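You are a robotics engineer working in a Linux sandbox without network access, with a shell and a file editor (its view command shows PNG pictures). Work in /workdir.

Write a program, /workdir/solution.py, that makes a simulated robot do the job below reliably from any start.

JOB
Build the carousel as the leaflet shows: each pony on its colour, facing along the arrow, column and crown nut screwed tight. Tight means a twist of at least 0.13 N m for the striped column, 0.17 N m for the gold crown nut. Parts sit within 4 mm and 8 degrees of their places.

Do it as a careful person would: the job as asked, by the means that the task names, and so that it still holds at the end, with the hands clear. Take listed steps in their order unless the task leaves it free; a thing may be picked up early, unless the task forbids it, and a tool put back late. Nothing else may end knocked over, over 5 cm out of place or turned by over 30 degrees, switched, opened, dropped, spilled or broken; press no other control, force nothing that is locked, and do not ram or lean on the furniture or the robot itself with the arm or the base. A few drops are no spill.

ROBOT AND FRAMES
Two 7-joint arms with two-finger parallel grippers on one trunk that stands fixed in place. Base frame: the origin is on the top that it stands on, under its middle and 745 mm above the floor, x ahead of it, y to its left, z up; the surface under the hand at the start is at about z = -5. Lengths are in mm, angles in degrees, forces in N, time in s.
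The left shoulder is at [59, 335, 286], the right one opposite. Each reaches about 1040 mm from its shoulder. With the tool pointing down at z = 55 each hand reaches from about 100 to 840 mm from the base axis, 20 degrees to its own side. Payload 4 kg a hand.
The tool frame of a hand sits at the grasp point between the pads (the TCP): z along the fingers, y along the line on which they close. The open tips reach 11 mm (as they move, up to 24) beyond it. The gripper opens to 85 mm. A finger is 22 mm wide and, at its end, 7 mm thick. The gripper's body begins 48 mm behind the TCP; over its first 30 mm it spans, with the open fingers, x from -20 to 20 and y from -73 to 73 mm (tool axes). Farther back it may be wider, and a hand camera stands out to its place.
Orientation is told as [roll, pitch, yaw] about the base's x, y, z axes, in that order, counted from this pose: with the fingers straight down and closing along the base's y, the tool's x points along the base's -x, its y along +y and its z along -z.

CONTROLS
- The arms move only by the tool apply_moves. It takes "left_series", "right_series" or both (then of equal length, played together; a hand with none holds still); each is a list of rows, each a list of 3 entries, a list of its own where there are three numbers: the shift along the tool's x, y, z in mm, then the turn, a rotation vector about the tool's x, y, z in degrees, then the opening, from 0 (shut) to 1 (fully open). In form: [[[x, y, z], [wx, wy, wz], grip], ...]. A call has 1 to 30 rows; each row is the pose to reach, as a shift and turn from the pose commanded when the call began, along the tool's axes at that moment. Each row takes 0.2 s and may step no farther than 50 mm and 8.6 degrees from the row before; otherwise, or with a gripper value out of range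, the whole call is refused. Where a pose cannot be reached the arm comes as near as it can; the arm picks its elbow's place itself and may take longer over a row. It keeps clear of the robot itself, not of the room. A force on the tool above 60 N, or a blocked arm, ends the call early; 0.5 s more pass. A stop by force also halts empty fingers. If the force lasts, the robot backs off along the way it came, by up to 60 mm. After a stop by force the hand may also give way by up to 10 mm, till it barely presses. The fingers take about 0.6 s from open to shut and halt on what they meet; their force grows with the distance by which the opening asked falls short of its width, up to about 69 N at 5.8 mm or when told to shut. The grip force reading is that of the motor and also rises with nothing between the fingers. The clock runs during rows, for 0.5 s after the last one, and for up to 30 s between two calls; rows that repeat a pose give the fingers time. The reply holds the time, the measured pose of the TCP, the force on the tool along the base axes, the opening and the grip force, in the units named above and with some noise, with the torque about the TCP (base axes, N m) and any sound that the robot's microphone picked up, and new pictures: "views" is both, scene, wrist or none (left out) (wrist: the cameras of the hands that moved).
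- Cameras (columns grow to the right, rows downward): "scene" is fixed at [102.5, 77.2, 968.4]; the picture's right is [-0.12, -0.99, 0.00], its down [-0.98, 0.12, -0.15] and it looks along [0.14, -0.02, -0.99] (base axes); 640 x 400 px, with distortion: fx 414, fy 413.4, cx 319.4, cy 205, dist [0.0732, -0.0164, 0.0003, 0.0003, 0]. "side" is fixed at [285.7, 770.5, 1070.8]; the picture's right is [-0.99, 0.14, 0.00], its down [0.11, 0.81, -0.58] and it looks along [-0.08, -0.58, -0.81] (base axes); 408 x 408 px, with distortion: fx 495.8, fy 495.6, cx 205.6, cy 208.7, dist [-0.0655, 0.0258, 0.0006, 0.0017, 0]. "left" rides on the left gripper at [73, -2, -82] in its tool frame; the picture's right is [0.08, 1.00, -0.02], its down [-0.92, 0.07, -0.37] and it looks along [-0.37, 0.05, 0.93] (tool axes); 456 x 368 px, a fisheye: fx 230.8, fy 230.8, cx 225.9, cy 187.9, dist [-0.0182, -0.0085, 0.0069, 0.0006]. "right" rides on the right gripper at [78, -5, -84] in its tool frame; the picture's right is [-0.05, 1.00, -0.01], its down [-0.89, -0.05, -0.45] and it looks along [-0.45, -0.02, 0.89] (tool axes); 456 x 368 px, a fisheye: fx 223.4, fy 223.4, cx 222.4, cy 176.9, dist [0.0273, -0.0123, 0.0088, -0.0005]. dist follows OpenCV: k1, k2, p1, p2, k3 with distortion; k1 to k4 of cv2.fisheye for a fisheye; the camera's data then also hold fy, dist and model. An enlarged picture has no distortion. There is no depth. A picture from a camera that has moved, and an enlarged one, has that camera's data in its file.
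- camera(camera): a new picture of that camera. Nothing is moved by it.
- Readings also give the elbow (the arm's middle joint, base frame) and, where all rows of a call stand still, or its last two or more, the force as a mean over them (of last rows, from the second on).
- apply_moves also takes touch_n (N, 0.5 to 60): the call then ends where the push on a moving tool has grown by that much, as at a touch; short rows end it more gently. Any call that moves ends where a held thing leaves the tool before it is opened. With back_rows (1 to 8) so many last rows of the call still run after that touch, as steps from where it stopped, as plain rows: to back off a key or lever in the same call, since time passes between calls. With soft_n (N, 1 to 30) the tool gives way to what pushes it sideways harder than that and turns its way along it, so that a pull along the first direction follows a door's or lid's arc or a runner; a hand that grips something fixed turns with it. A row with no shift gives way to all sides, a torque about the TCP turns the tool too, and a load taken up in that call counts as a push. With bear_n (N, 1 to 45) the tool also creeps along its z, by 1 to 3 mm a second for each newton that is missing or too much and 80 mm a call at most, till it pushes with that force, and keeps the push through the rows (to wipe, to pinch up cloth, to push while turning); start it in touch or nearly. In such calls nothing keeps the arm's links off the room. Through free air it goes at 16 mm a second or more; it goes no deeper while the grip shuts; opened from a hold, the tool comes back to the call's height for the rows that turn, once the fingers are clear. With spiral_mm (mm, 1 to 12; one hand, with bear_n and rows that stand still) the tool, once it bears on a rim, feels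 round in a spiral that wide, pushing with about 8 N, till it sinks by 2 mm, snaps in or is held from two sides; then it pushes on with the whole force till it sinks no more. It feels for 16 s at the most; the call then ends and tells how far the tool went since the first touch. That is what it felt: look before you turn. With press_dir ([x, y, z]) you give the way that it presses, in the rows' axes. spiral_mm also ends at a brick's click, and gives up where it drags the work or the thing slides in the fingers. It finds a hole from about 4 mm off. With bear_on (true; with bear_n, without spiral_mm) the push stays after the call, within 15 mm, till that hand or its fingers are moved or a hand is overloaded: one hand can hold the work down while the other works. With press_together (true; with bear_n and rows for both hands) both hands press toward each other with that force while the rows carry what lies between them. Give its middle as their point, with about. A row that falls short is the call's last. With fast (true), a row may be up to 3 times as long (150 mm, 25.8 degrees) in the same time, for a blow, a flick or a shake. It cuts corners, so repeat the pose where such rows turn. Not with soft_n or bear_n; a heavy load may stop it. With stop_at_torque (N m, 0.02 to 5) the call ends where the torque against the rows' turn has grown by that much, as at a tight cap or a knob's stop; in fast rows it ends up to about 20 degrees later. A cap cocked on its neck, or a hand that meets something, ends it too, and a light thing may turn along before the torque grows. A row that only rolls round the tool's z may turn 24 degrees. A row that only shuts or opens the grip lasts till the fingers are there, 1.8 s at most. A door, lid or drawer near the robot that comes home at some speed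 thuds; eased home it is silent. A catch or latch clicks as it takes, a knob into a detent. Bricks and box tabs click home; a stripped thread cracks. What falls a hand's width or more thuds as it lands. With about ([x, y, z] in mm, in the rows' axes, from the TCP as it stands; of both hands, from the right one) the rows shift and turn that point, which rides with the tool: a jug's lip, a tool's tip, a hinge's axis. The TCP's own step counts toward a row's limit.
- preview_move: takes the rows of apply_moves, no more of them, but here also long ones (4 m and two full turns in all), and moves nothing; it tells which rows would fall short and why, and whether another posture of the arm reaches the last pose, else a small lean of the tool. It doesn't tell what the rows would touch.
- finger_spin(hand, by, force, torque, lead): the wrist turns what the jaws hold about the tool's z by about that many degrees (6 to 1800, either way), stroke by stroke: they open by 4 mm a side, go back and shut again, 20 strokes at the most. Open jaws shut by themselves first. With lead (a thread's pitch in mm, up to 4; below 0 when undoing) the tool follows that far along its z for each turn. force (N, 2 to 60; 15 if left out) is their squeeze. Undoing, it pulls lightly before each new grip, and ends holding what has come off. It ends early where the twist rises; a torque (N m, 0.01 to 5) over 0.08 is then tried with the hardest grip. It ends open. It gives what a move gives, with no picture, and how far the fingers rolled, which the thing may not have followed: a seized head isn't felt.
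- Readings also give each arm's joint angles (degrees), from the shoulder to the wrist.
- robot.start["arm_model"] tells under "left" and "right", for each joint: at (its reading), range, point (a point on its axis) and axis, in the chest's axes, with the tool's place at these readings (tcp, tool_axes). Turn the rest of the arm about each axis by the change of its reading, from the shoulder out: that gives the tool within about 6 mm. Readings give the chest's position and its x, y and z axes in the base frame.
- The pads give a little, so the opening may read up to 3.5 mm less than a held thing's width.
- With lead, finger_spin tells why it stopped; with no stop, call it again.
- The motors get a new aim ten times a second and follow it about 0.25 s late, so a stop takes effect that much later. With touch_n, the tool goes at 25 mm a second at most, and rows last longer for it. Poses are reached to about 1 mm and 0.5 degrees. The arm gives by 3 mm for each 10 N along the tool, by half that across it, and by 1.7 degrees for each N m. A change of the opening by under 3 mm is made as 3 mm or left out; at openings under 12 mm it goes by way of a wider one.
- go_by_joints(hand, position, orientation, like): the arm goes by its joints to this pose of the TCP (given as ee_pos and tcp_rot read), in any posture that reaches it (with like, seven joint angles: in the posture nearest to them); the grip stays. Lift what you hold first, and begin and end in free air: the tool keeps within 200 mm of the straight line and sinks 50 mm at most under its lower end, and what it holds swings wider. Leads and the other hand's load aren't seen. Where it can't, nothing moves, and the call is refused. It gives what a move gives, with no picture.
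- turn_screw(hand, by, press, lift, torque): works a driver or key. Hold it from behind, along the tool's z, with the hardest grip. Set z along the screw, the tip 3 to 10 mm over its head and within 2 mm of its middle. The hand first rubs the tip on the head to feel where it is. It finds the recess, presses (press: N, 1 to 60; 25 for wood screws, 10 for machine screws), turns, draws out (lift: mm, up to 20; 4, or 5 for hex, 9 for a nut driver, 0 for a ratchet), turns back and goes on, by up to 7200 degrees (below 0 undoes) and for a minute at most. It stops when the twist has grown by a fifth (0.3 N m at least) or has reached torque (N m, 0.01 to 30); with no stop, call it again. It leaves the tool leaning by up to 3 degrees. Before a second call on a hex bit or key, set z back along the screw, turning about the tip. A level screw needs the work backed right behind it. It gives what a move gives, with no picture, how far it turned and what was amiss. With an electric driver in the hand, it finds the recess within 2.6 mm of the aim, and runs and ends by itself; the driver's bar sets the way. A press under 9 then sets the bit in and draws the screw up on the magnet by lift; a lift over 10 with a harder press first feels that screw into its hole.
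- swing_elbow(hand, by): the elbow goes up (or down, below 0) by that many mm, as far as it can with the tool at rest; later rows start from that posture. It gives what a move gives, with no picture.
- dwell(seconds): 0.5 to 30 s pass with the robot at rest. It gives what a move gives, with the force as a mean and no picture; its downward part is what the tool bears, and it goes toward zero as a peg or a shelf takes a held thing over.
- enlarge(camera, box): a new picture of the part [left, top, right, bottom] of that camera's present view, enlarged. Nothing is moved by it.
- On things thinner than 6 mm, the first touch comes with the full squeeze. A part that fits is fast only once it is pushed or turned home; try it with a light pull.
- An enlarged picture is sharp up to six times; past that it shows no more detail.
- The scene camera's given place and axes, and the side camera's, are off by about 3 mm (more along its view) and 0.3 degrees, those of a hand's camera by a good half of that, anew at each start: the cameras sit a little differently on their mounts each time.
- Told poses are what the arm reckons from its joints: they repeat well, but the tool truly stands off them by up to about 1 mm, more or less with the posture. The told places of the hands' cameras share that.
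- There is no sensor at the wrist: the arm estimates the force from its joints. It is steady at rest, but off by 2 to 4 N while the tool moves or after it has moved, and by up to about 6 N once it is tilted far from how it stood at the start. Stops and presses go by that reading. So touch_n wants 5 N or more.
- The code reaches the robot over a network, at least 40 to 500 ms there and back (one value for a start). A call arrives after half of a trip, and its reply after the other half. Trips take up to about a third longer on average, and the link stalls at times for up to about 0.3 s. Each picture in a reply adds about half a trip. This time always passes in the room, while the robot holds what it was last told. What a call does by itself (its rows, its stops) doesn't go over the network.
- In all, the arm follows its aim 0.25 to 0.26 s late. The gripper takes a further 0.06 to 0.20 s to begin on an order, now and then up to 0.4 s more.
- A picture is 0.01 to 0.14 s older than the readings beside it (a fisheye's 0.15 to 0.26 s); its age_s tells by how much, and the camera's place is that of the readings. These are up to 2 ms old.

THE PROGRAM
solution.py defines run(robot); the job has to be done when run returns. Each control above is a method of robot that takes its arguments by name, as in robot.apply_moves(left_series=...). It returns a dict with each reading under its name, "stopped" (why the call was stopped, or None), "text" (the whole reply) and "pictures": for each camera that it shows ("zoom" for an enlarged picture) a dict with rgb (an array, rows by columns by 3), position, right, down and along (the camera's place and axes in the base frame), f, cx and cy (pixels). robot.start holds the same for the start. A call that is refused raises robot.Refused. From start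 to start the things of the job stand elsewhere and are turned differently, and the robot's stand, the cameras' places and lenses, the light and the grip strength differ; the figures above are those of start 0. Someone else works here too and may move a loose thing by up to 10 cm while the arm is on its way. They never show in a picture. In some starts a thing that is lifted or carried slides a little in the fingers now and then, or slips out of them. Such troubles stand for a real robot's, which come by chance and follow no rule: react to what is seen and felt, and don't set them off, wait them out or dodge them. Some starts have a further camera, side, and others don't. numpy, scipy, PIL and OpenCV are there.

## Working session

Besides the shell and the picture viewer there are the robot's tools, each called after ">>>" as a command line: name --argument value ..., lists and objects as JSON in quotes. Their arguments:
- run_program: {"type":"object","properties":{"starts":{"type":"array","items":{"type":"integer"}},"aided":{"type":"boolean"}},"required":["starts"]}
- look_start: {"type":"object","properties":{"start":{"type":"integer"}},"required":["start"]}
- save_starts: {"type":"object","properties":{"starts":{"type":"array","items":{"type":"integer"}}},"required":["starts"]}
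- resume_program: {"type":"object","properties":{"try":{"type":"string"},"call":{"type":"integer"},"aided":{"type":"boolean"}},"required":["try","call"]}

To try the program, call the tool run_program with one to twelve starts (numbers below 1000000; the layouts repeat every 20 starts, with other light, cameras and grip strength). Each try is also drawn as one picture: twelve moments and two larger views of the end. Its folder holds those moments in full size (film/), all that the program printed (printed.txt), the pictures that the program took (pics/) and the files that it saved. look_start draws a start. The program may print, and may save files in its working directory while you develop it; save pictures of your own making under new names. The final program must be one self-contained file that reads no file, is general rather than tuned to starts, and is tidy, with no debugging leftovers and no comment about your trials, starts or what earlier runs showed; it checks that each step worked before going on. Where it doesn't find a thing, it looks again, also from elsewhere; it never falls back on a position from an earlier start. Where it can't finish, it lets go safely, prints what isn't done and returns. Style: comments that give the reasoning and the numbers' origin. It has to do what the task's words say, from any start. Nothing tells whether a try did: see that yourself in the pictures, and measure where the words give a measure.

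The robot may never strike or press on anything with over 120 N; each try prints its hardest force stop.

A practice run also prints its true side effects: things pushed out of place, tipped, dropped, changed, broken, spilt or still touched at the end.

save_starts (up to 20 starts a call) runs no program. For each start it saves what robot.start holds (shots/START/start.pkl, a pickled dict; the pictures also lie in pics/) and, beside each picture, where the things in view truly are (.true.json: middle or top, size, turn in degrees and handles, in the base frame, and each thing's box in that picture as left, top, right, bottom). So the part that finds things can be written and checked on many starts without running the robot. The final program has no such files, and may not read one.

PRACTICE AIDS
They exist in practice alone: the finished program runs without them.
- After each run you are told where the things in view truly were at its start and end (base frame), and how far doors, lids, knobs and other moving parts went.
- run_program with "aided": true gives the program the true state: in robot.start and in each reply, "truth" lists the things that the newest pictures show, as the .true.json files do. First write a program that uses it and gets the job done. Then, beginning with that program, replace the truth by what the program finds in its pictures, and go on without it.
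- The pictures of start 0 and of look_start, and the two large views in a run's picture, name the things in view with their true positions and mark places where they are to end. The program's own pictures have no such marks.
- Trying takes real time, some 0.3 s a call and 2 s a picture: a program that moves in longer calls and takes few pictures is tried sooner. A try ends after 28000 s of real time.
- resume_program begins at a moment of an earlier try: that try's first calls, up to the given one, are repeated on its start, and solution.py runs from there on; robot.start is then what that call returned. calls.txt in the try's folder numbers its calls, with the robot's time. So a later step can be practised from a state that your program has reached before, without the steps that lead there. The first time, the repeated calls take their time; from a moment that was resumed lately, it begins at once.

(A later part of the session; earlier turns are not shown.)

```bash
cd /workdir; cat src/f_bench.py
```

```text
# --------------------------------------------------------------- workplace

# Shares of an outline that lie on edges. The true part reaches 0.4 to 0.9, an empty
# place under 0.2, and the best look-alike in a whole picture seldom over 0.45.
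FAINT, LIKELY, SURE = 0.3, 0.42, 0.62
FLAT = [6, 6, 0.3, 0, 0, 5]    # a fit's freedom for a thing that can only have slid on its floor


class Bench:
    """Where things are, and the looking and travelling that goes with knowing it."""

    def __init__(self, robot):
        self.robot = robot
        self.arms = [Arm(robot, side) for side in ("left", "right")]
        self.parked = set()
        self.size = np.ones(3)
        self.poses = {}    # of the things that are not in a hand
        self.known = set()    # things whose place a close look has confirmed
        self.handled = set()    # things that a hand has been at, which may lie in any attitude
        self.views = []    # in which the last thing was measured
        self.built = ["platform"]
        self.trunk = Thing("trunk", trunk_shape(), np.eye(4))
        self.wary = True    # keeps the hands away from the table's ends
        self.mishaps = []    # arms and tool poses with which something went wrong

    def thing(self, name, pose=None):
        return Thing(name, KINDS[name].shape, self.poses.get(name) if pose is None else pose, self.size)

    def others(self, *names):
        """All that can be in the way of a hand or a look, but for the named things."""
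        if "board" not in self.poses:    # till then, all below the hands' starting height
            return [self.trunk, Thing("unknown", Shape([("wood", block((100, 900), (-700, 700), (0, 215)))]), np.eye(4))]
        things = [self.thing(name) for name in self.poses if name not in names]
        if "board" not in names:
            things.append(Thing("board", surroundings_shape(self.wary), self.poses["board"], self.size))
        # The floor is known to 1.5 mm, and a fingertip may touch it.
        return [self.trunk] + [t.at(shift(z=-1.5) @ t.pose) if t.name == "board" else t for t in things]

    # Travelling.

    def room(self, arm, pose, enough):
        """The clearance of a hand and its load at a pose."""
        bodies = [arm.hand(pose)] + ([arm.load.at(pose @ arm.load.pose)] if arm.load else [])
        return min(body.clearance(self.others(), enough) for body in bodies)

    def distrust(self, arm, pose):
        """A cost that makes the next attempt differ from those that failed."""
        return 5 * min(3, sum(other is arm and np.linalg.norm((pose - bad)[:2, 3]) < 30 and apart(pose, bad)[1] < 20
                              for other, bad in self.mishaps))

    def route(self, arm, goal):
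        """The lowest clear way to a pose: a rise, a swing by the joints to a pose above the goal, and its angles."""
        start = arm.pose[2, 3]
        heights = sorted([start, *np.arange(min(start, goal[2, 3]), 480, 30)])
        for berth, height in itertools.product((15, 5, 0.5), heights):
            rise, last = max(0, height - start), shift(z=max(0, height - goal[2, 3])) @ goal
            joints, strain = arm.chain.posture(last)
            if strain < math.inf and (rise < 80 or arm.chain.posture(shift(z=rise) @ arm.pose)[1] < math.inf):
                change = joints - arm.joints
                shares = np.linspace(0, 1, 3 + int(np.abs(change).max() / 12 + apart(arm.pose, last)[0] / 40))
                if all(self.room(arm, shift(z=rise * (1 - share)) @ arm.chain.forward(arm.joints + share * change), berth)
                       >= berth for share in shares[berth < 1:]):
                    return rise, last, joints
        raise NoWay(f"no clear way for the {arm.side} hand")

    def travel(self, arm, goal):
        self.park(*[other for other in self.arms if other is not arm])
        self.parked.discard(arm)
        try:
            self.transit(arm, goal)
        except Setback:
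            self.mishaps.append((arm, goal))
            raise

    def clear_line(self, arm, start, end):
        return all(self.room(arm, between(start, end, share), 5) >= 5 for share in np.linspace(0.1, 0.9, 7))

    def step_out(self, arm):
        """Draws a hand out of a corner, halfway to the open air over the work."""
        for rise in range(0, 300, 30):
            start = shift(z=rise) @ arm.pose
            end = between(start, frame((380, 0, 300), start[:3, :3]), 0.5)
            if self.clear_line(arm, start, end):
                with contextlib.suppress(NoWay):    # part of the way helps too
                    self.insist(arm.slide(start) or arm.slide(end))
                return

    def swing_over(self, arm, goal):
        for _ in range(4):    # the swing is only known exactly from where it starts
            rise, last, joints = self.route(arm, goal)
            if rise < 2:
                break
            self.insist(arm.slide(shift(z=rise) @ arm.pose))
        self.insist(arm.swing(last, joints))

    def transit(self, arm, goal):
        far, angle = apart(arm.pose, goal)
        if far > 160 or angle > 25 or far + angle > 12 and not self.clear_line(arm, arm.pose, goal):
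            for attempt in range(3):
                if attempt or far > 130 and arm.hand().clearance([self.trunk], 40) < 40:
                    self.step_out(arm)
                try:
                    self.swing_over(arm, goal)
                    break
                except NoWay:
                    if attempt == 2:
                        raise
        if max(apart(arm.pose, goal)) > 2:
            near = self.room(arm, goal, 40) < 40    # something may have been moved there meanwhile
            self.insist(arm.slide(goal, **({"touch_n": 1.5 * TOUCH} if near else {})))

    @staticmethod
    def insist(stopped):
        if stopped:
            raise Setback(stopped)

    def park(self, *arms):
        """Takes arms out to their sides, clear of each other and of the scene camera's view."""
        for arm in arms:
            if arm not in self.parked:
                side = np.sign(arm.chain.shoulder[1])
                self.transit(arm, upright((200, 572 * side, 380), 150 * side) @ POINTING_DOWN)
                self.parked.add(arm)

    # Finding things roughly.

    def scene_view(self, points):
        lens = self.robot.start["pictures"]["scene"]
        picture = enlarge(self.robot, "scene", lens, camera_pose(lens), points)
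        return [View(picture)] if picture else []

    def vantage(self, target, height, offsets, marks=(), name=None):
        """An arm, and poses that bring its camera that high over the target, and aside by each of the offsets."""
        options = []
        for arm, yaw, rise, slant in itertools.product(self.arms, range(0, 360, 45), (0, 50, 100), (0.05, 0.35, 0.65, 1)):
            hand = turn(Z, yaw) @ POINTING_DOWN
            poses = [frame(target + (height + rise) * Z) @ hand @ frame((slant * height, offset, 0) - arm.mount[:3, 3])
                     for offset in offsets]
            cost = (max(arm.chain.posture(pose)[1] + self.distrust(arm, pose) for pose in poses)
                    + rise / 15 + apart(arm.pose, hand)[1] / 90
                    + 6 * abs(slant - 0.35) + 4 * (arm in self.parked) - np.sign(arm.chain.shoulder[1]) * target[1] / 60)
            if cost < math.inf:
                options.append((cost, arm, poses))
        best = (math.inf,)
        for cost, arm, poses in sorted(options, key=lambda option: option[0]):
            if cost < best[0] and all(arm.hand(pose, OPEN).clearance(self.others(), 25) >= 25 for pose in poses):
                for pose in poses if len(marks) else ():
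                    hidden = [other.hides((pose @ arm.mount)[:3, 3], marks) for other in self.others(name, "board")]
                    cost += 15 * np.any(hidden, axis=0).mean()
                best = min(best, (cost, arm, poses), key=lambda option: option[0])
        if best[0] == math.inf:
            raise Setback("no hand can look there")
        return best[1], sorted(best[2], key=lambda pose: apart(best[1].pose, pose)[0])

    def sweep(self, near):
        """Batches of views of the whole workplace: the scene camera's, then the hands', from near this point outwards."""
        board = self.poses.get("board", upright((300, 0, 0), -90))
        self.park(*self.arms)
        yield [view for x, y in itertools.product((-260, 0, 260), (-190, 40))
               for view in self.scene_view(place(board, block((x - 185, x + 185), (y - 165, y + 165), [20])))]
        stations = place(board, block((-300, -150, 0, 150, 300), (-220, -70, 80), [0]))
        for station in sorted(stations, key=lambda point: np.linalg.norm(point - near)):
            try:
                arm, (pose,) = self.vantage(station, 340, [0])
                self.travel(arm, pose)
                arm.set_fingers(OPEN)
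                yield [arm.look(station + block((-125, 125), (-125, 125), [40]))]
            except Setback:
                continue

    def resting_poses(self, name, view, pixel, others):
        """How a part at this pixel can stand or lie: on the board, on a wide thing there, or as high as it stood."""
        kind, poses = KINDS[name], []
        floors = [self.poses["board"][2, 3] if "board" in self.poses else 0]
        for other in others:
            share = other.meets(view.eye, view.on_plane(pixel[None], floors[0]))[0]
            if other.name in ("platform", "canopy") and share < 1:
                floors.append(floors[0] + (1 - share) * (view.eye[2] - floors[0]))
        if name in SEATS and name in self.poses and lean(self.poses[name]) < 7 and self.poses[name][2, 3] > floors[0] + 10:
            floors.append(self.poses[name][2, 3])
        for floor, tilt in itertools.product(floors, (0, *kind.tilts)):
            rest = self.thing(name).grounded(turn(X, tilt))
            yaws = np.arange(0, 360 if tilt else max(kind.period, 1), np.clip(480 / kind.shape.radius, 3, 15))
            poses += [upright((0, 0, floor), yaw) @ rest for yaw in yaws]
        return poses

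    def spot(self, name, views, wrong=()):
        """The best match for a part in these views, and how good it is. Places found wrong before are left out."""
        kind, part, spots = KINDS[name], self.thing(name), []
        others = self.others(*(self.built if name in self.built else [name]))[1:] if "board" in self.poses else []
        board = self.poses.get("board", upright((300, 0, 0), -90))
        for view in views:
            pixels, strengths = colour_spots(view, kind.colour, kind.patch)
            points = view.on_plane(pixels, board[2, 3] + 16)
            x, y, _ = place(inverse(board), points).T
            strengths *= (np.abs(x) < 460) & (y > -380) & (y < 200)
            for other in others:    # there the colour is more likely the other thing's own
                strengths[other.hides(view.eye, points)] *= 0.2
            spots += [(strength, pixel, view) for strength, pixel in zip(strengths, pixels) if strength > 0]
        spots = sorted(spots, key=lambda entry: -entry[0])[:4 + len(views)]
        best = (None, 0.0)
        for propped, (_, pixel, view) in itertools.product(range(1 + (name in self.handled)), spots):
            if best[1] > (SURE if propped else SURE + 0.1):
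                break
            if propped:
                ray = np.vstack([view.on_plane(pixel[None], board[2, 3] + height) for height in (10, 25, 40, 55)])
                guesses, spread = tumble(part, [view], kind.colour, ray), [4, 4, 8, 10, 10, 10]
            else:
                rests = self.resting_poses(name, view, pixel, others)
                guesses, spread = set_at(part, view, pixel, kind.colour, rests), [4, 4, 4, 4, 4, 6]
            thing, match = best_fit(guesses, [view], spread, others, None, 4 * kind.shape.slack, (0.04 * (not others), 0))
            if (match > best[1] and all(np.linalg.norm(thing.middle - point) > 20 for point in wrong)
                    and (not name.endswith("pony") or has_colour(thing, view, kind.colour, PONY_COLOURS))):
                best = thing, match
        return best

    def survey(self):
        """Finds the platform, the board under it and all parts, to a few millimetres."""
        matches = dict.fromkeys(PARTS, 0.0)
        for views in self.sweep(np.array([300, 250, 0])):
            if "board" not in self.poses and not self.spot_board(views):
                continue
            for name in PARTS:
                if matches[name] < SURE:
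                    thing, match = self.spot(name, views)
                    if match > max(matches[name], LIKELY):
                        self.poses[name], matches[name] = thing.pose, match
            if min(matches.values()) > 0.5:
                break
        if "platform" not in self.poses:
            raise Setback("the platform is not to be seen")
        # The close look shows how far the distant camera is off, for the other things too.
        rough = self.poses["platform"][:3, 3]
        error = self.locate("platform").pose[:3, 3] - rough
        error[:2] *= np.linalg.norm(error[:2]) < 10
        for name in self.poses.keys() - {"platform"}:
            self.poses[name] = frame(error) @ self.poses[name]
        self.poses["board"][2, 3] = self.poses["platform"][2, 3] - DECK * self.size[2]

    def spot_board(self, views):
        platform, match = self.spot("platform", views)
        if match < LIKELY:
            return False
        self.size = platform.size
        # The platform is set out on the board, its teal arrow to the right.
        guesses = [self.thing("board", platform.pose @ upright((0, 20, -DECK), yaw)) for yaw in (0, -5, 5)]
        board, _ = best_fit(align(guesses, views, grid(12, 9, 9, 0), count=3), views, [10, 10, 0.5, 0, 0, 3],
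                            reach=20, size_spread=(0.01, 0))
        self.poses["board"] = upright(board.pose[:3, 3], heading(board.pose))
        return True

    # Measuring them.

    def note(self, thing):
        """Records where a thing was seen; what is built moves as one and stays level."""
        if thing.name in self.built:
            old = self.poses[thing.name]
            change = upright(thing.pose[:3, 3], askew(thing.name, inverse(old) @ thing.pose)) @ frame(-old[:3, 3])
            for name in self.built:
                pose = change @ self.poses[name]
                self.poses[name] = upright(pose[:3, 3], heading(pose))
        else:
            self.poses[thing.name] = thing.pose

    def measure(self, guess):
        """Measures a part in two close views, 120 mm apart. Tells whether it is there."""
        name, others = guess.name, self.others(guess.name)
        corners = guess.to_base(guess.shape.corners)
        arm, poses = self.vantage(guess.middle, 165 + np.ptp(corners[:, 2]) / 2, (-60, 60), corners[::5], name)
        views = []
        for pose in poses:
            self.travel(arm, pose)
            arm.set_fingers(OPEN)
            if arm.mount_match < 0.65:
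                arm.calibrate()
            views.append(arm.look(guess.surround(25)))
        # The kit's width is taken from its widest part, its height from its tallest.
        size_spread = (0.02 * (name == "platform" and len(self.built) == 1), 0.05 * (name == "column"))
        thing, match = guess, 0.0
        for other in self.guesses(guess, views, others):
            for reach in (8, 3):
                other, share = fit(other, views, [5, 5, 5, 8, 8, 8], others, reach=reach, size_spread=size_spread)
            if share > match:
                thing, match = other, share
            if match >= SURE:
                break
        if match < (FAINT if name in self.known and max(apart(thing.pose, guess.pose)) < 8 else SURE - 0.07):
            return False
        self.known.add(name)
        self.size, self.views = thing.size, views
        self.note(thing)
        board, match = fit(self.thing("board"), views, [2, 2, 0, 0, 0, 0.2], self.others("board"), frame(thing.middle), 8)
        if match > FAINT and name != "platform":
            self.note(board)
        return True

    def guesses(self, first, views, others):
        """Where to look for a part in close views: near the first guess, in any resting pose, in any attitude."""
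        yield from align([first], views, grid(1.4 * first.shape.slack, 5, 5, 4), others)
        colour, tried = KINDS[first.name].colour, [first]
        for view in views:
            other, match = self.spot(first.name, [view])
            if match > FAINT:
                tried += align([other], views, np.outer(np.arange(-70, 30, 1.5), unit(other.middle - view.eye)), others)
                yield tried[-1]
        if first.name in self.handled:
            points = [thing.to_base(thing.shape.anchor(colour)) + grid(8, 1, 1, 3) for thing in tried]
            yield from tumble(first, views, colour, np.vstack(points))

    def locate(self, name):
        """Measures a part where it was last seen, or else searches for it."""
        last = self.poses.get(name)
        if last is not None and self.measure(self.thing(name)):
            return self.thing(name)
        self.known.discard(name)
        near, wrong = (self.poses["platform"] if last is None else last)[:3, 3], []
        nearby = [[arm.look(near + block((-130, 130), (-130, 130), [0]))] for arm in self.arms if arm not in self.parked]
        for views in itertools.chain(nearby, self.sweep(near)):
            guess, match = self.spot(name, views, wrong)
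            if match > LIKELY:
                self.note(guess)
                if self.measure(guess):
                    return self.thing(name)
                wrong.append(guess.middle)
        raise Setback(f"the {name} is not to be found")
```

```bash
cd /workdir; cat src/g_handling.py
```

```text
# ---------------------------------------------------------------- handling

HOVER = 38.0    # from this far above its grip the hand's camera sees a part past the fingers
# Offsets at which a part is tried, a little closer together than twice the 0.6 mm of play in the narrowest fit.
PECKS = [(0, 0, 0)] + [point for ring in (1, 2, 3) for point in lathe([(1.1 * ring, 0)], np.arange(0, 360, 60 / ring))]


@dataclasses.dataclass
class Plan:
    arm: Arm
    grip: Grip
    hold: np.ndarray    # the tool in the part's frame
    seat: Seat


def stands(thing):
    return lean(thing.pose) < (30 if KINDS[thing.name].side_grips else 75)


def upper_side(thing):
    """The azimuth, about its own axis, that a lying part turns up."""
    return math.degrees(math.atan2(thing.pose[2, 1], thing.pose[2, 0]))


def entry(grip, seat):
    """How far the hand brings a part in. Where the pads lie along its foot, it slides the rest of the way."""
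    return min(seat.depth, 5) if grip.over and grip.height < 30 else seat.depth


class Handler(Bench):
    """Takes parts up and puts them down."""

    def goal(self, seat):
        return self.thing(seat.base).bear(seat.pose)

    # Choosing how.

    def holds(self, thing, rough):
        """The grips that suit a part as it stands or lies, each with the tool's pose in the part's frame."""
        kind = KINDS[thing.name]
        if stands(thing):
            holds = [(kind.top_grip, kind.top_grip.tool_pose(self.size, azimuth, tilt))
                     for tilt in kind.top_grip.tilts if rough or not tilt for azimuth in range(0, 360, 45 if tilt else 15)]
        else:
            holds, skyward = [], thing.pose[2, :3]
            for grip in kind.side_grips + (kind.rough_grips if rough else ()):
                point = frame(grip.point * self.size)
                holds += [(grip, point @ turn(skyward, swivel) @ inverse(point)
                           @ grip.tool_pose(self.size, upper_side(thing), tilt, spin))
                          for swivel, tilt, spin in itertools.product(grip.swivels, grip.tilts, (0, 180))]
        return [(grip, hold) for grip, hold in holds    # the fingers must meet nothing else of the part
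                if thing.clearance([self.arms[0].hand(thing.pose @ hold, grip.width + max(3, grip.gape - 8))], 1) > 0.2]

    def awkwardness(self, arm, grip, pose, name, limit=30):
        """What speaks against a tool pose and the way down to it: strained joints and little room (inf: no way)."""
        poses = [shift(z=rise) @ pose for rise in (1, 20, 45, 80)]
        cost = max(arm.chain.posture(pose)[1] for pose in poses[::3]) + (180 - lean(pose)) / 15
        opening, others = round(grip.width + grip.gape), self.others(name)
        for shape, least, ample in ((gripper_shape(opening, 4), 3, 15), (gripper_shape(opening, 0, 4), 0.5, 3)):
            gap = ample
            for pose in poses:
                if gap > least and cost < limit:
                    gap = Thing("hand", shape, pose).clearance(others, gap)
            cost += 2 * (ample / gap - 1) if gap > least else math.inf
        return cost + self.distrust(arm, poses[0]) if cost < limit else math.inf

    def takes(self, thing, rough=False):
        """The ways to take a part, the least awkward first."""
        return sorted(((self.awkwardness(arm, grip, thing.pose @ hold, thing.name) + 3 * (arm in self.parked), arm, grip, hold)
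                       for grip, hold in self.holds(thing, rough) for arm in self.arms), key=lambda take: take[0])

    def plan(self, thing, takes, seats):
        """The least awkward way to bring a part to one of the seats, or None."""
        best, least, known = None, 55, {}
        for (first, arm, grip, hold), seat in itertools.product(takes, seats):
            if first > least:
                break
            goal = self.goal(seat)
            cost = first + seat.toll + sum(np.divide(apart(thing.pose, goal), (100, 120)))
            eye = (goal @ hold @ arm.mount)[:3, 3]
            mouth = place(goal, lathe([(12, seat.depth + 2)], range(0, 360, 45)))
            cost += 30 * max(0, 0.8 - unit(eye - mouth.mean(0))[2])    # an error in height misleads a slanting look
            if cost < least and seat.base == "platform" and "column" in self.built:
                cost += 5 * self.thing("column").hides(eye, mouth).mean()
            worst = 0
            for angle in np.linspace(0, seat.sweep, 1 + math.ceil(abs(seat.sweep) / 30)):
                if cost + worst < least:
                    pose = shift(z=seat.depth - entry(grip, seat)) @ goal @ turn(Z, angle) @ hold
                    key = (arm, grip.width, *pose.round(1).flat)
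                    if key not in known:
                        known[key] = self.awkwardness(arm, grip, pose, thing.name, least - first)
                    worst = max(worst, known[key])
            if cost + worst < least:
                best, least = Plan(arm, grip, hold, seat), cost + worst
        return best

    def free_spots(self, thing, attitude=np.eye(4)):
        """Seats on the board's roomiest spots, for a part in this attitude."""
        rest = thing.grounded(attitude)
        seats = [Seat("board", shift(x, y) @ rest) for x in range(-120, 301, 30) for y in range(-90, 91, 30)
                 if math.hypot(x - 150, y + 85) > thing.shape.radius + 20]
        others = self.others(thing.name, "board")

        def drawback(seat):    # a hand that points down gets no nearer to its shoulder than 250 mm
            goal = self.goal(seat)
            cramp = sum(max(0, 290 - np.linalg.norm(goal[:2, 3] - arm.chain.shoulder[:2])) for arm in self.arms)
            return cramp + apart(thing.pose, goal)[0] / 20 - thing.at(goal).clearance(others, 70)

        chosen = []
        for seat in sorted(seats, key=drawback):
            if (len(chosen) < 6 and all(apart(seat.pose, other.pose)[0] > 50 for other in chosen)
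                    and thing.at(self.goal(seat)).clearance(others, 8) >= 8):
                chosen.append(seat)
        return [seat.turned(yaw) for seat in chosen for yaw in range(0, 360, 30)]

    def rests(self, thing):
        """Seats where a part can wait, standing if it can."""
        if thing.name.endswith("pony"):
            seats = [Seat("board", stand @ turn(Z, yaw), 13.5) for stand in PONY_STANDS for yaw in (0, 180)]
            return [seat for seat in seats if thing.at(self.goal(seat)).clearance(self.others(thing.name, "board"), 5) >= 5]
        if thing.name == "pennant":
            return [Seat("board", upright((-220, 90, 0), yaw), 13.5) for yaw in range(0, 360, 30)]
        seats = self.free_spots(thing)
        if thing.name == "nut" and not stands(thing):    # it is squat, and rights itself from a lean of up to 40 degrees
            attitude = turn(np.cross(thing.pose[:3, 2], Z), lean(thing.pose) - 22) @ frame(axes=thing.pose[:3, :3])
            seats += [dataclasses.replace(seat, toll=4) for seat in self.free_spots(thing, attitude)]
        return seats

    def lay_bys(self, thing):
        """Seats where a part can lie such that a hand can set it upright from there.

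        A part that is propped up is tipped by up to 35 degrees, and falls the rest of the way.
        """
        kind, attitude = KINDS[thing.name], frame(axes=thing.pose[:3, :3])
        face = place(attitude, unit(attitude[2, :3] * (not kind.period, 1, 0)))    # that is to look up
        tip, angle = np.cross(face, Z), math.degrees(math.acos(face[2]))
        seats = self.free_spots(thing, turn(tip, angle) @ attitude)
        for seat in seats:
            flat, grip = thing.at(self.goal(seat)), kind.side_grips[0]
            pose = flat.pose @ grip.tool_pose(self.size, upper_side(flat), 55)
            seat.toll = min(self.awkwardness(arm, grip, pose, thing.name) for arm in self.arms)
            seat.pose = thing.grounded(seat.pose @ turn(tip @ attitude[:3, :3], min(0, 35 - angle)))
        return seats

    # Doing it.

    def sight(self, arm, thing, spread):
        """A part as the hand's camera sees it from where the hand is."""
        views, others = [arm.look(thing.surround(20))], self.others(thing.name)
        seen, match = best_fit([thing, *align([thing], views, grid(2.2, 6, 6, 0), others)], views, spread, others, reach=4)
        if match < (FAINT if np.linalg.norm(seen.middle - thing.middle) < 3 else LIKELY):
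            raise Setback(f"the {thing.name} is not where it was")
        self.note(seen)
        return seen

    def close_on(self, plan, thing):
        arm, grip = plan.arm, plan.grip
        arm.set_fingers(0)
        if not arm.grips() or not -7 < arm.width - grip.width * self.size[0] < grip.gape / 2:
            raise Setback(f"the fingers missed the {thing.name}")
        # The pads bring the part to their middle and its axis parallel to them.
        pose = inverse(arm.pose) @ thing.pose
        point = place(pose, grip.point * self.size)
        righting = turn(np.cross(Y, pose[:3, 2]), math.degrees(pose[1, 2]) * (abs(pose[1, 2]) < 0.3))
        arm.load = thing.at(frame(point * (1, 0, 1)) @ righting @ frame(-point) @ pose)
        del self.poses[thing.name]

    def grasp(self, plan, thing):
        arm, grip = plan.arm, plan.grip
        way = thing.pose[:3, 2] if stands(thing) else Z
        above = (thing.shape.high[2] - grip.height) * stands(thing)
        arm.set_fingers(grip.width + grip.gape)
        self.travel(arm, frame(max(HOVER, above + grip.bite + 15) * way) @ thing.pose @ plan.hold)
        thing = self.sight(arm, thing, [3, 3, 0.3, 1, 1, 3])
        self.handled |= {thing.name} - {"nut"}    # the nut is too round to stay propped
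        pose = thing.pose @ plan.hold
        for height in (above + grip.bite + 15, 3):
            self.insist(arm.slide(frame(height * way) @ pose, 5, touch_n=TOUCH))
        if grip.over:    # a thin part is only held safely with the tips next to the floor
            if arm.slide(shift(z=-2) @ pose, 0.7, touch_n=TOUCH):
                arm.play([shift(z=0.3 * arm.force[2] + 0.5) @ arm.pose])
        else:
            self.insist(arm.slide(pose))
        self.close_on(plan, thing)

    def check_load(self, plan, views):
        """Measures how the load hangs in the fingers: it may have slid in them, or swung round."""
        arm = plan.arm
        load = arm.load.at(arm.pose @ arm.load.pose)
        about = frame(load.to_base(plan.grip.point), arm.pose[:3, :3])
        for rolls, pitches in (([0], [0]), (range(-15, 16, 5), range(-42, 43, 6))):
            guesses = [load.at(about @ turn(X, roll) @ turn(Y, pitch) @ inverse(about) @ load.pose)
                       for roll in rolls for pitch in pitches]
            guesses = [load, *align(guesses, views, grid(2, 4, 0, 3) @ arm.pose[:3, :3].T, count=5)]
            seen, match = best_fit(guesses, views, [1, 0.3, 1, 1 + max(rolls) / 5, 6, 6], (), about, 5, lead=0.12)
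            if match > LIKELY:
                arm.load = seen.at(inverse(arm.pose) @ seen.pose)
                return seen
        return load

    def aim(self, plan, height, aside=0.0):
        """Brings the load that high over its seat's mouth, and measures both in one picture."""
        arm, seat = plan.arm, plan.seat
        rise = shift(z=seat.depth * self.size[2] + height)
        self.travel(arm, rise @ self.goal(seat) @ inverse(arm.load.pose) @ shift(x=-aside))
        load, mouth = arm.load.at(arm.pose @ arm.load.pose), place(self.goal(seat), seat.depth * Z)
        around = (-115, 115) if seat.base == "board" and seat.depth else (-45, 45)    # the fingers hide a single stand
        views = [arm.look(np.vstack([mouth + block(around, around, (-50 * bool(aside), 0))]
                                    + ([] if aside else [load.surround(10)])))]
        if not aside:
            load = self.check_load(plan, views)
        if seat.depth and (aside or load.name != "canopy"):
            base, others = self.thing(seat.base), self.others(seat.base, "board") + [load]
            guesses = [base, *align([base], views, grid(2.5, 6, 6, 0), others)]
            base, match = best_fit(guesses, views, FLAT, others, frame(mouth), 5, lead=0.12)
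            if match > FAINT:
                self.note(base)
            elif len(base.outline(views[0], 1, others)[0]) > 80:    # else too little of it shows, and touch must tell
                raise Setback(f"the {seat.base} is not where it was")

    def line_up(self, plan):
        """Brings the load over its seat, and returns the tool's pose for when it is in."""
        arm, seat, name = plan.arm, plan.seat, plan.arm.load.name
        if name == "canopy":    # it hides all that is under it
            self.aim(plan, 20, 105)
        for _ in range(3):
            before = self.goal(seat) @ inverse(arm.load.pose)
            self.aim(plan, 18)
            if seat.sweep == STROKE and lean(plan.hold @ arm.load.pose) > 8:
                raise Setback(f"the {name} hangs too crooked to be screwed in")
            if max(apart(before, self.goal(seat) @ inverse(arm.load.pose))) < 3:
                break
        return self.goal(seat) @ inverse(arm.load.pose)

    def put(self, plan):
        """Carries the load to its seat and lets it down till it is borne."""
        self.insist(plan.arm.slide(shift(z=25) @ plan.arm.pose, 6))
        if not (self.start_thread if plan.seat.sweep == STROKE else self.lower)(plan):
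            raise Setback(f"the {plan.arm.load.name} does not go down")

    def peck(self, arm, aim, level, beyond=14):
        """Lets the load down from above a level till it is borne; tells how far above the aim that is."""
        if arm.pose[2, 3] < aim[2, 3] + level + 6:
            arm.slide(shift(z=aim[2, 3] + level + 5 - arm.pose[2, 3]) @ arm.pose)
        if not (arm.settle(shift(z=level + 3) @ aim) or arm.slide(shift(z=-beyond) @ aim, 1, touch_n=TOUCH)):
            raise Setback(f"nothing bears the {arm.load.name}")
        return arm.pose[2, 3] - aim[2, 3]

    def lower(self, plan):
        """Pecks for the seat's mouth in rings round the aim, and afresh at a step inside it."""
        home, offsets, way = self.line_up(plan), list(PECKS), entry(plan.grip, plan.seat) * self.size[2]
        rim = level = clear = plan.seat.depth * self.size[2]
        while offsets:
            aim = frame(offsets.pop(0)) @ home
            height = self.peck(plan.arm, aim, clear, 14 if way else 50)
            if height < (rim - way + min(way / 2, 4) if way else 10):
                return True
            if height < level - 5:
                home, level, offsets = aim, height, list(PECKS)
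            elif height > level + 8:
                break
            rim, clear = max(rim, height), height
        return False

    def start_thread(self, plan):
        """Sets the load on its thread by sight, as pecking about would shift the loose platform.

        It is on when it has sunk into the mouth, or when it holds against a light pull.
        """
        arm, depth = plan.arm, plan.seat.depth
        for share in (0.5, 0.7, 0.9):
            height = self.peck(arm, self.line_up(plan), depth)
            if height < share * depth or arm.slide(shift(z=20) @ arm.pose, 2, touch_n=TOUCH):
                return height > -5
        return False

    def put_aside(self, plan, origin):
        """Gets rid of the load without dropping it: at a rest, where it came from, or else on what is under it."""
        arm, board = plan.arm, self.thing("board")
        back = Seat("board", frame(board.to_own(origin[:3, 3]), board.pose[:3, :3].T @ origin[:3, :3]), toll=10)
        for _ in range(3):
            thing = arm.load.at(arm.pose @ arm.load.pose)
            rest = self.plan(thing, [(0, arm, plan.grip, inverse(arm.load.pose))], self.rests(thing) + [back])
            if rest and arm.grips():
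                try:
                    return self.put(rest)
                except Setback:
                    self.mishaps.append((arm, arm.pose))
        if arm.grips():
            arm.slide(shift(z=-arm.pose[2, 3]) @ arm.pose, 5, touch_n=TOUCH)

    def release(self, plan):
        arm = plan.arm
        if arm.load:
            self.poses[arm.load.name], arm.load = arm.pose @ arm.load.pose, None
            arm.relax()
        arm.set_fingers(plan.grip.width + plan.grip.gape)

    def withdraw(self, plan):
        """Empties the hand, whatever has happened, and draws it back."""
        self.release(plan)
        plan.arm.slide(plan.arm.pose @ shift(z=-60), 15)
```

```bash
cd /workdir; cat src/h_job.py; cat dev/x_drop.py dev/tail.py dev/build.py
```

```text
# --------------------------------------------------------------------- job

def sits(off):
    """Whether a part at this pose from its seat is in it: near the seat, nothing else holds it upright at that height."""
    return np.linalg.norm(off[:2, 3]) < 15 and -THREAD - 7 < off[2, 3] < 3 and lean(off) < 7


class Job(Handler):
    def __init__(self, robot):
        super().__init__(robot)
        self.tight = set()
        self.shaken = False    # the carousel may have been shifted or turned

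    def screw(self, plan, thread):
        """Screws the load down the rest of its thread, stroke by stroke, till it has twice held more than is asked.

        The torque reading wanders by 0.07 N m, so its zero is taken both from the free turning and from opening the
        fingers on the spot. The platform stands loose and turns along at 0.1 to 0.2 N m, and at 0.02 more for each
        newton that presses it down. But the press uses up the pads' friction, so several presses are tried.
        """
        arm, name = plan.arm, plan.arm.load.name
        top = place(arm.pose @ arm.load.pose, plan.hold[:3, 3])    # on the part's axis, level with the TCP
        free, held, turned, stroke = arm.twists[-6:], [], 0, 0

        def due():
            return top - min(thread, PITCH * turned / 360) * Z

        def twist(degrees, press):
            nonlocal turned, stroke
            if not arm.load or stroke > -STROKE - 30 or arm.pose[2, 3] < due()[2] - 3:    # the pads creep under a press
                self.release(plan)
                level = upright(due(), heading(arm.pose) + 180) @ POINTING_DOWN
                back = [turn(Z, angle) for angle in steps(-stroke, 20)]
                self.insist(arm.slide(level) or arm.play([arm.pose @ roll for roll in back]) or arm.slide(level @ back[-1]))
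                self.close_on(plan, self.thing(name, arm.pose @ inverse(plan.hold)))
                stroke = 0
            turned, stroke = turned + degrees, stroke + degrees
            point = place(arm.pose @ arm.load.pose, plan.hold[:3, 3])
            poses = [upright((*top[:2], point[2]), angle) @ frame(-point) @ arm.pose for angle in steps(-degrees, 8)]
            self.insist(arm.play(poses, **({"bear_n": press} if press else {})))
            return arm.twists[-1]

        while PITCH * turned / 360 < thread - 2.7:    # the stop is still more than a turn away
            free.append(twist(43, 6))
        while PITCH * turned / 360 < thread + 5:
            free.append(twist(8, 9))
            if free[-1] < np.median(free) + 0.1:
                continue
            for count in itertools.count():
                reading = arm.twists[-1]
                self.release(plan)
                held.append(reading - (arm.twists[-1] + np.median(free)) / 2)
                if sum(value > TIGHT[name] + 0.04 for value in held) == 2:    # that measure is off by 0.04
                    return
                if sum(value > 0.1 for value in held) == 14:
                    return print(f"the {name} is at its stop, but the pads slip at about {max(held):.2f} N m")
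                if count and np.mean(held[-2:]) < 0.09:    # it still turns freely
                    break
                twist((15, 8)[count % 2], (7, 4, 12)[count % 3])    # a fresh grip has up to 10 degrees of slack
        raise Setback(f"the {name} does not come tight")

    def misfit(self, thing):
        """A part's pose from its final seat, as the views that measured it show both."""
        seat = SEATS[thing.name]
        if seat.base in self.built:
            under = frame((thing.pose - self.goal(seat))[:3, 3] * (1, 1, 0))
            # Above the deck, a part at its seat's height shows where the carousel has got to.
            if sits(inverse(self.goal(seat) if seat.base == "platform" else under @ self.goal(seat)) @ thing.pose):
                self.note(self.thing(seat.base, under @ self.poses[seat.base]))
                base, match = fit(self.thing(seat.base), self.views, [2, 2, 1, 0, 0, 5], self.others(seat.base))
                if match > LIKELY:
                    self.note(base)
        return inverse(self.goal(seat)) @ thing.pose

    def choose(self, thing, off):
        """The plan for a part's next move: a turn in its seat, into its seat, upright, or else to where there is room."""
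        name, seat = thing.name, SEATS[thing.name]
        if sits(off):
            seat = dataclasses.replace(seat.turned(heading(off)), sweep=seat.sweep or -askew(name, off))
            return self.plan(thing, self.takes(thing), [seat])
        if stands(thing):
            takes, yaws = self.takes(thing, not seat.sweep), np.arange(0, 360, KINDS[name].period or 15)
        else:    # only the pennant goes straight from lying to its seat, where it is turned afterwards
            takes, yaws = self.takes(thing), range(0, 360 * (name == "pennant"), 15)
        return (self.plan(thing, takes, [seat.turned(yaw) for yaw in yaws]) or self.plan(thing, takes, self.rests(thing))
                or self.plan(thing, self.takes(thing, True), self.rests(thing) if stands(thing) else self.lay_bys(thing)))

    def move(self, thing, off):
        plan = self.choose(thing, off)
        if plan is None:
            self.wary = False
            raise Setback(f"no hand gets at the {thing.name}")
        try:
            self.grasp(plan, thing)
            origin = plan.arm.pose @ plan.arm.load.pose
            try:
                if not sits(off):
                    self.put(plan)
            except Setback:
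                self.mishaps.append((plan.arm, plan.arm.pose))
                self.put_aside(plan, origin)
                raise
            if plan.seat.sweep == STROKE:
                self.shaken = True
                self.screw(plan, max(0, THREAD + off[2, 3] * sits(off)))
                self.tight.add(thing.name)
            elif sits(off):
                self.insist(plan.arm.slide(plan.arm.pose @ turn(Z, -plan.seat.sweep)))
        except Setback:
            self.mishaps.append((plan.arm, thing.pose @ plan.hold))
            raise
        finally:
            self.withdraw(plan)

    def set_upright(self, name):
        """Stands a lying part up. Tells whether it was seen to stand already."""
        thing = self.locate(name)
        if not stands(thing):
            self.move(thing, self.misfit(thing))
        return stands(thing)

    def advance(self, name):
        """Brings a part one move nearer to its place. Tells whether it was seen to be there already."""
        expected = name in self.tight or name in self.poses and sits(inverse(self.goal(SEATS[name])) @ self.poses[name])
        thing = self.locate(name)
        off = self.misfit(thing)
        if expected and not sits(off):    # it must not be lifted before the platform has been looked for too
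            raise Setback(f"the {name} is not seen in its seat")
        if not sits(off) or abs(askew(name, off)) > 7 or name in TIGHT.keys() - self.tight:
            self.move(thing, off)
            return False
        # A part that looks alike in several turns passes on the heading of what bears it.
        self.poses[name] = self.goal(SEATS[name]) @ upright(off[:3, 3] * Z, askew(name, off))
        self.built.append(name)
        return True

    def find_carousel(self):
        self.shaken = False
        self.locate("canopy" if "canopy" in self.built else "platform")
        if "canopy" in self.built:    # the nut can turn the two by different amounts
            self.measure(self.thing("platform"))

    def persist(self, step, name, attempts):
        """Repeats a step till it reports success."""
        for _ in range(attempts):
            try:
                if self.shaken:
                    self.find_carousel()
                if step(name):
                    return True
            except Setback as trouble:
                print(trouble)
                self.shaken = True
        return False

    def build(self):
        self.survey()
        nut_stands = False
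        for name in SEATS:
            if name in ("column", "canopy") and not nut_stands:    # before it rolls away, or the canopy overhangs it
                nut_stands = self.persist(self.set_upright, "nut", 5)
            if not self.persist(self.advance, name, 14):
                raise Setback(f"the {name} could not be fitted")


def run(robot):
    job = Job(robot)
    try:
        job.build()
    except Setback as trouble:
        print(f"{trouble}; not done:", ", ".join(name for name in SEATS if name not in job.built))

# test of the recovery code: the program itself lets parts go on their way
_rng = np.random.default_rng(); _names = ["column", "teal pony", "purple pony", "pink pony", "yellow pony", "canopy", "canopy", "nut", "pennant"]
DROPS = {n for n in SEATS if _rng.uniform() < (0.8 if "pony" in n else 0.25)}
_travel = Bench.travel
def _tr(s, arm, goal):
    if arm.load and arm.load.name in DROPS and (arm.load.name != "nut" or "canopy" in s.built):
        DROPS.discard(arm.load.name); share = max(0, _rng.uniform(-0.3, 1))
        mid = frame(between(arm.pose, goal, share)[:3, 3], arm.pose[:3, :3]); mid[2, 3] = max(arm.pose[2, 3], goal[2, 3])
        while s.room(arm, mid, 15) < 15: mid[2, 3] += 15
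        _travel(s, arm, mid); say("TESTDROP", arm.load.name, float(share))
        for w in (arm.width + 5, 0):
            r = s.robot.apply_moves(**{arm.side + "_series": [[[0, 0, 0], [0, 0, 0], w / 85]] * 3})
        arm.play([arm.pose])
    _travel(s, arm, goal)
Bench.travel = _tr


# ===================================================== development tail
import pickle, time, base64, zlib, sys, traceback
np.set_printoptions(precision=1, suppress=True, linewidth=220)
class DEV:
    calls = 0; clock = 0; truth = {}; when = {}; shots = 0; job = None; depth = 0; saved = {}; log = open("log.txt", "w"); last = None; cpu = time.process_time()
def say(*a, loud=False):
    text = f"[{DEV.calls:4d} {DEV.clock:6.1f}] " + " " * DEV.depth + " ".join(f"{x:.2f}" if isinstance(x, float) else str(x) for x in a)
    DEV.log.write(text + "\n"); DEV.log.flush()
    if loud: sys.stdout.write(text + "\n")
def print(*a): DEV.said = getattr(DEV, "said", 0) + 1; say("!!", *a, loud=DEV.said < 3 or 'not done' in str(a))
def ptxt(p): return f"{p[:3, 3]} yaw {heading(p):.1f} lean {lean(p):.1f}"
KEY = {"nut": "crown nut", "board": "work board", "platform": "carousel platform", "column": "striped column", "canopy": "striped canopy", "pennant": "blue pennant"}
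def take_truth(r):
    for t in r.get("truth") or []:
        DEV.truth[t["name"]] = t; DEV.when[t["name"]] = DEV.calls
def vs_truth(th):
    k = KEY.get(th.name, th.name.replace(" pony", " carousel pony"))
    for n, t in DEV.truth.items():
        if k in n:
            return f"| err {th.middle - t['centre']} yaw {wrap(heading(th.pose) - t['yaw']):.0f} tilt {t['tilt']} age {DEV.calls - DEV.when[n]}"
    return ""
class Proxy:
    def __init__(self, robot):
        self._r = robot; self.start = robot.start; self.Refused = robot.Refused; take_truth(robot.start)
    def __getattr__(self, name):
        f = getattr(self._r, name)
        def g(**kw):
            DEV.calls += 1
            try: r = f(**kw)
            except self.Refused as e:
                DEV.calls -= 1; say("REFUSED", name, str(e)[:150], {k: np.round(v) for k, v in kw.items() if k in ("position", "orientation", "like")}, "hand" in kw and np.round(DEV.last[kw["hand"] + "_joint angles"])); raise
            DEV.last = r
            DEV.clock = r.get("clock", DEV.clock); take_truth(r)
            if r.get("stopped"): say("stopped:", r["stopped"][:110])
            for k in r:
                if k not in self.start and r[k] and not any(w in k for w in ("truth", "mean force", "joints allow", "stopped", "stops so far")): say("EXTRA", k, r[k])
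            for line in r.get("text", "").splitlines():
                if any(w in line for w in ("sound", "heard", "thud", "crack", "click")): say("SOUND", line[:200])
            if "bear_n" in kw:
                sd = "left" if "left_series" in kw else "right"
                say("bear_n", kw["bear_n"], round(kw[sd + "_series"][-1][1][2]), r[sd + "_ee_pos"], r[sd + "_wrist_force"], "q7", r[sd + "_joint angles"][6], "T", r[sd + "_ft_torque"][2])
            return r
        return g
def overlay(view, th, text, others):
    k = 400 / max(view.rgb.shape[:2]) * 1.5
    im = cv2.resize(np.clip(view.rgb[:, :, ::-1], 0, 255).astype(np.uint8), None, fx=k, fy=k, interpolation=cv2.INTER_CUBIC)
    P, N, col, _ = th.outline(view, 1.5, others)
    if len(P):
        w = max(0.3, 0.7 * view.grain(P.mean(0))); off, ev = edges_across(view, P, N, col, 3 * w + 1); E = (ev * np.exp(-0.5 * (off / w)**2)).max(1)
        for (u, v), e in zip((view.pixels(P) + 0.5) * k - 0.5, E):
            cv2.circle(im, (int(u * 8), int(v * 8)), 10, (255, 255, 0) if e > 0.5 else (0, 0, 255), -1, cv2.LINE_AA, 3)
    cv2.putText(im, text, (3, 20), 0, 0.7, (0, 255, 255), 2)
    return im
_fit = fit
def fit(thing, views, spread, others=(), *a, **kw):
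    out, match = _fit(thing, views, spread, others, *a, **kw)
    f = sys._getframe(1)
    while f.f_code.co_name in ("<genexpr>", "<listcomp>", "refine", "best_fit"): f = f.f_back
    who = f.f_code.co_name
    if who not in ("spot",) and kw.get("reach") != 8:
        DEV.shots += 1
        say(f"fit#{DEV.shots} {who} {thing.name} m={match:.2f} moved {out.middle - thing.middle}", ptxt(out.pose), vs_truth(out))
        for i, v in enumerate(views[:2] if thing.name != "board" or who != "measure" else []):
            cv2.imwrite(f"f{DEV.shots:03d}_{i}.jpg", overlay(v, out, f"{DEV.shots} {who} {thing.name} {match:.2f}", others))
    return out, match
def traced(cls, name, before=None, after=None):
    f = getattr(cls, name)
    def g(self, *a, **kw):
        if before: say(name, before(self, *a, **kw))
        DEV.depth += 1
        try: r = f(self, *a, **kw)
        finally: DEV.depth -= 1
        if after: say(name, "->", after(self, r, *a, **kw))
        return r
    setattr(cls, name, g)
_View = View.__init__
def _vinit(self, picture, offset=(0, 0, 0), hands=()):
    _View(self, picture, offset, hands)
    arm = next((a for a in DEV.job.arms if hands and np.allclose(a.pose, hands[0].pose)), None)
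    DEV.saved[DEV.calls] = dict(picture, rgb=cv2.imencode(".jpg", picture["rgb"], [1, 96])[1], offset=offset, tool=arm and arm.pose, width=arm and arm.width,
                                truth=DEV.last.get("truth"), state=state_of(DEV.job), side=arm and arm.side)
View.__init__ = _vinit
def state_of(job):
    return dict(poses={k: v.copy() for k, v in job.poses.items()}, size=job.size.copy(), built=list(job.built), tight=set(job.tight), parked=[a.side for a in job.parked],
                arms={a.side: (a.mount_error, a.mount_match, a.opening, a.load and (a.load.name, a.load.pose)) for a in job.arms}, calls=DEV.calls)
traced(Arm, "swing", after=lambda s, r, g, j: f"{s.side} {ptxt(s.pose)} q {s.joints.round()} like {j.round()}")
traced(Arm, "set_fingers", after=lambda s, r, o: f"{s.side} {o:.1f} reads {s.width} gf {DEV.last.get(s.side + '_gripper_force')} T {s.twists[-1]}")
traced(Arm, "calibrate", after=lambda s, r: f"{s.side} {s.mount_error} {s.mount_match:.2f}")
_slide = Arm.slide
def _sl(s, goal, stride=25.0, **o):
    r = _slide(s, goal, stride, **o)
    if o and (stride < 25 or r or "bear_n" in o): say("slide", o, "left", goal[:3, 3] - s.pose[:3, 3], ptxt(s.pose), "F", s.force, f"T {s.twists[-1]:.2f} w {s.width}")
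    return r
Arm.slide = _sl
traced(Bench, "spot", after=lambda s, r, name, views, *a, **k: f"{name} m={r[1]:.2f} " + (ptxt(r[0].pose) + vs_truth(r[0]) if r[0] else ""))
traced(Bench, "measure", lambda s, g: g.name, lambda s, r, g: f"{r} size {np.array2string(s.size, precision=3)}")
traced(Handler, "plan", after=lambda s, r, th, seats, *a: r and f"{r.arm.side} h{r.grip.height} tool {ptxt(th.pose @ r.hold)} to {r.seat.base} tool {ptxt(s.goal(r.seat) @ r.hold)} cpu {time.process_time() - DEV.cpu:.0f}")
for _n in ("grasp", "put", "release", "withdraw"): traced(Handler, _n, lambda *a: "")
traced(Job, "screw", lambda *a: "", lambda s, r, *a: s.tight)
traced(Job, "misfit", after=lambda s, r, th: f"{th.name} {ptxt(r)}")
STATES = {}
def _adv(s, name):
    STATES[DEV.calls] = state_of(s)
    if name == STOP_AT: raise KeyboardInterrupt
    DEV.tries = getattr(DEV, "tries", []) + [name]
    if DEV.tries.count(name) > MAX_TRIES: raise KeyboardInterrupt
    return name
traced(Job, "advance", _adv); traced(Job, "set_upright", lambda s, name: STATES.update({DEV.calls: state_of(s)}))
_init = Job.__init__
def _jinit(self, robot):
    DEV.job = self
    if RESUME:
        st, start = pickle.loads(zlib.decompress(base64.b64decode(RESUME)))
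        pics = {c: robot.camera(camera=c)["pictures"][c] for c in ("scene", "left", "right")}
        robot.start = {**start, **robot.start, "pictures": pics}
    _init(self, robot)
    STATES["start"] = {k: v for k, v in robot.start.items() if k not in ("pictures", "truth")}
    if RESUME:
        self.poses, self.size, self.built, self.tight = st["poses"], st["size"], st["built"], st["tight"]; DEV.calls += st["calls"]
        for a in self.arms:
            a.mount_error, a.mount_match, a.opening, _ = st["arms"][a.side]
            if a.side in st["parked"]: self.parked.add(a)
        self.survey = lambda: None
        for n in self.built: SEATS.pop(n, None)
Job.__init__ = _jinit
_run = run
def run(robot):
    try:
        _run(Proxy(robot))
    except KeyboardInterrupt:
        say("halted", loud=True)
    except Exception:
        say(traceback.format_exc()[-900:], loud=True)
    say("built", len(DEV.job.built) - 1, "tries", len(getattr(DEV, "tries", [])), f"cpu {time.process_time() - DEV.cpu:.0f} pics {len(DEV.saved)}", loud=True)
    pickle.dump(dict(views=DEV.saved, states=STATES), open("dump.pkl", "wb"))
# build.py [final] [stop=NAME] [tries=N] [resume=RUNDIR:CALL] [extra=FILE]
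import sys,glob,pickle,zlib,base64
o=dict(a.partition('=')[::2] for a in sys.argv[1:])
s=''.join(open(f).read() for f in sorted(glob.glob('/workdir/src/*.py')))
if 'final' not in o:
    res=None
    if 'resume' in o:
        d,c=o['resume'].split(':'); S=pickle.load(open(f'/workdir/runs/{d}/dump.pkl','rb'))['states']
        res=base64.b64encode(zlib.compress(pickle.dumps((S[int(c)],S['start'])))).decode()
    s+=f"\nSTOP_AT={o.get('stop')!r}; MAX_TRIES={o.get('tries',99)}; RESUME={res!r}\n"+open('/workdir/dev/tail.py').read()
    if 'extra' in o: s+=open(o['extra']).read()
compile(s,'solution.py','exec'); open('/workdir/solution.py','w').write(s); print(len(s.splitlines()),'lines')
```

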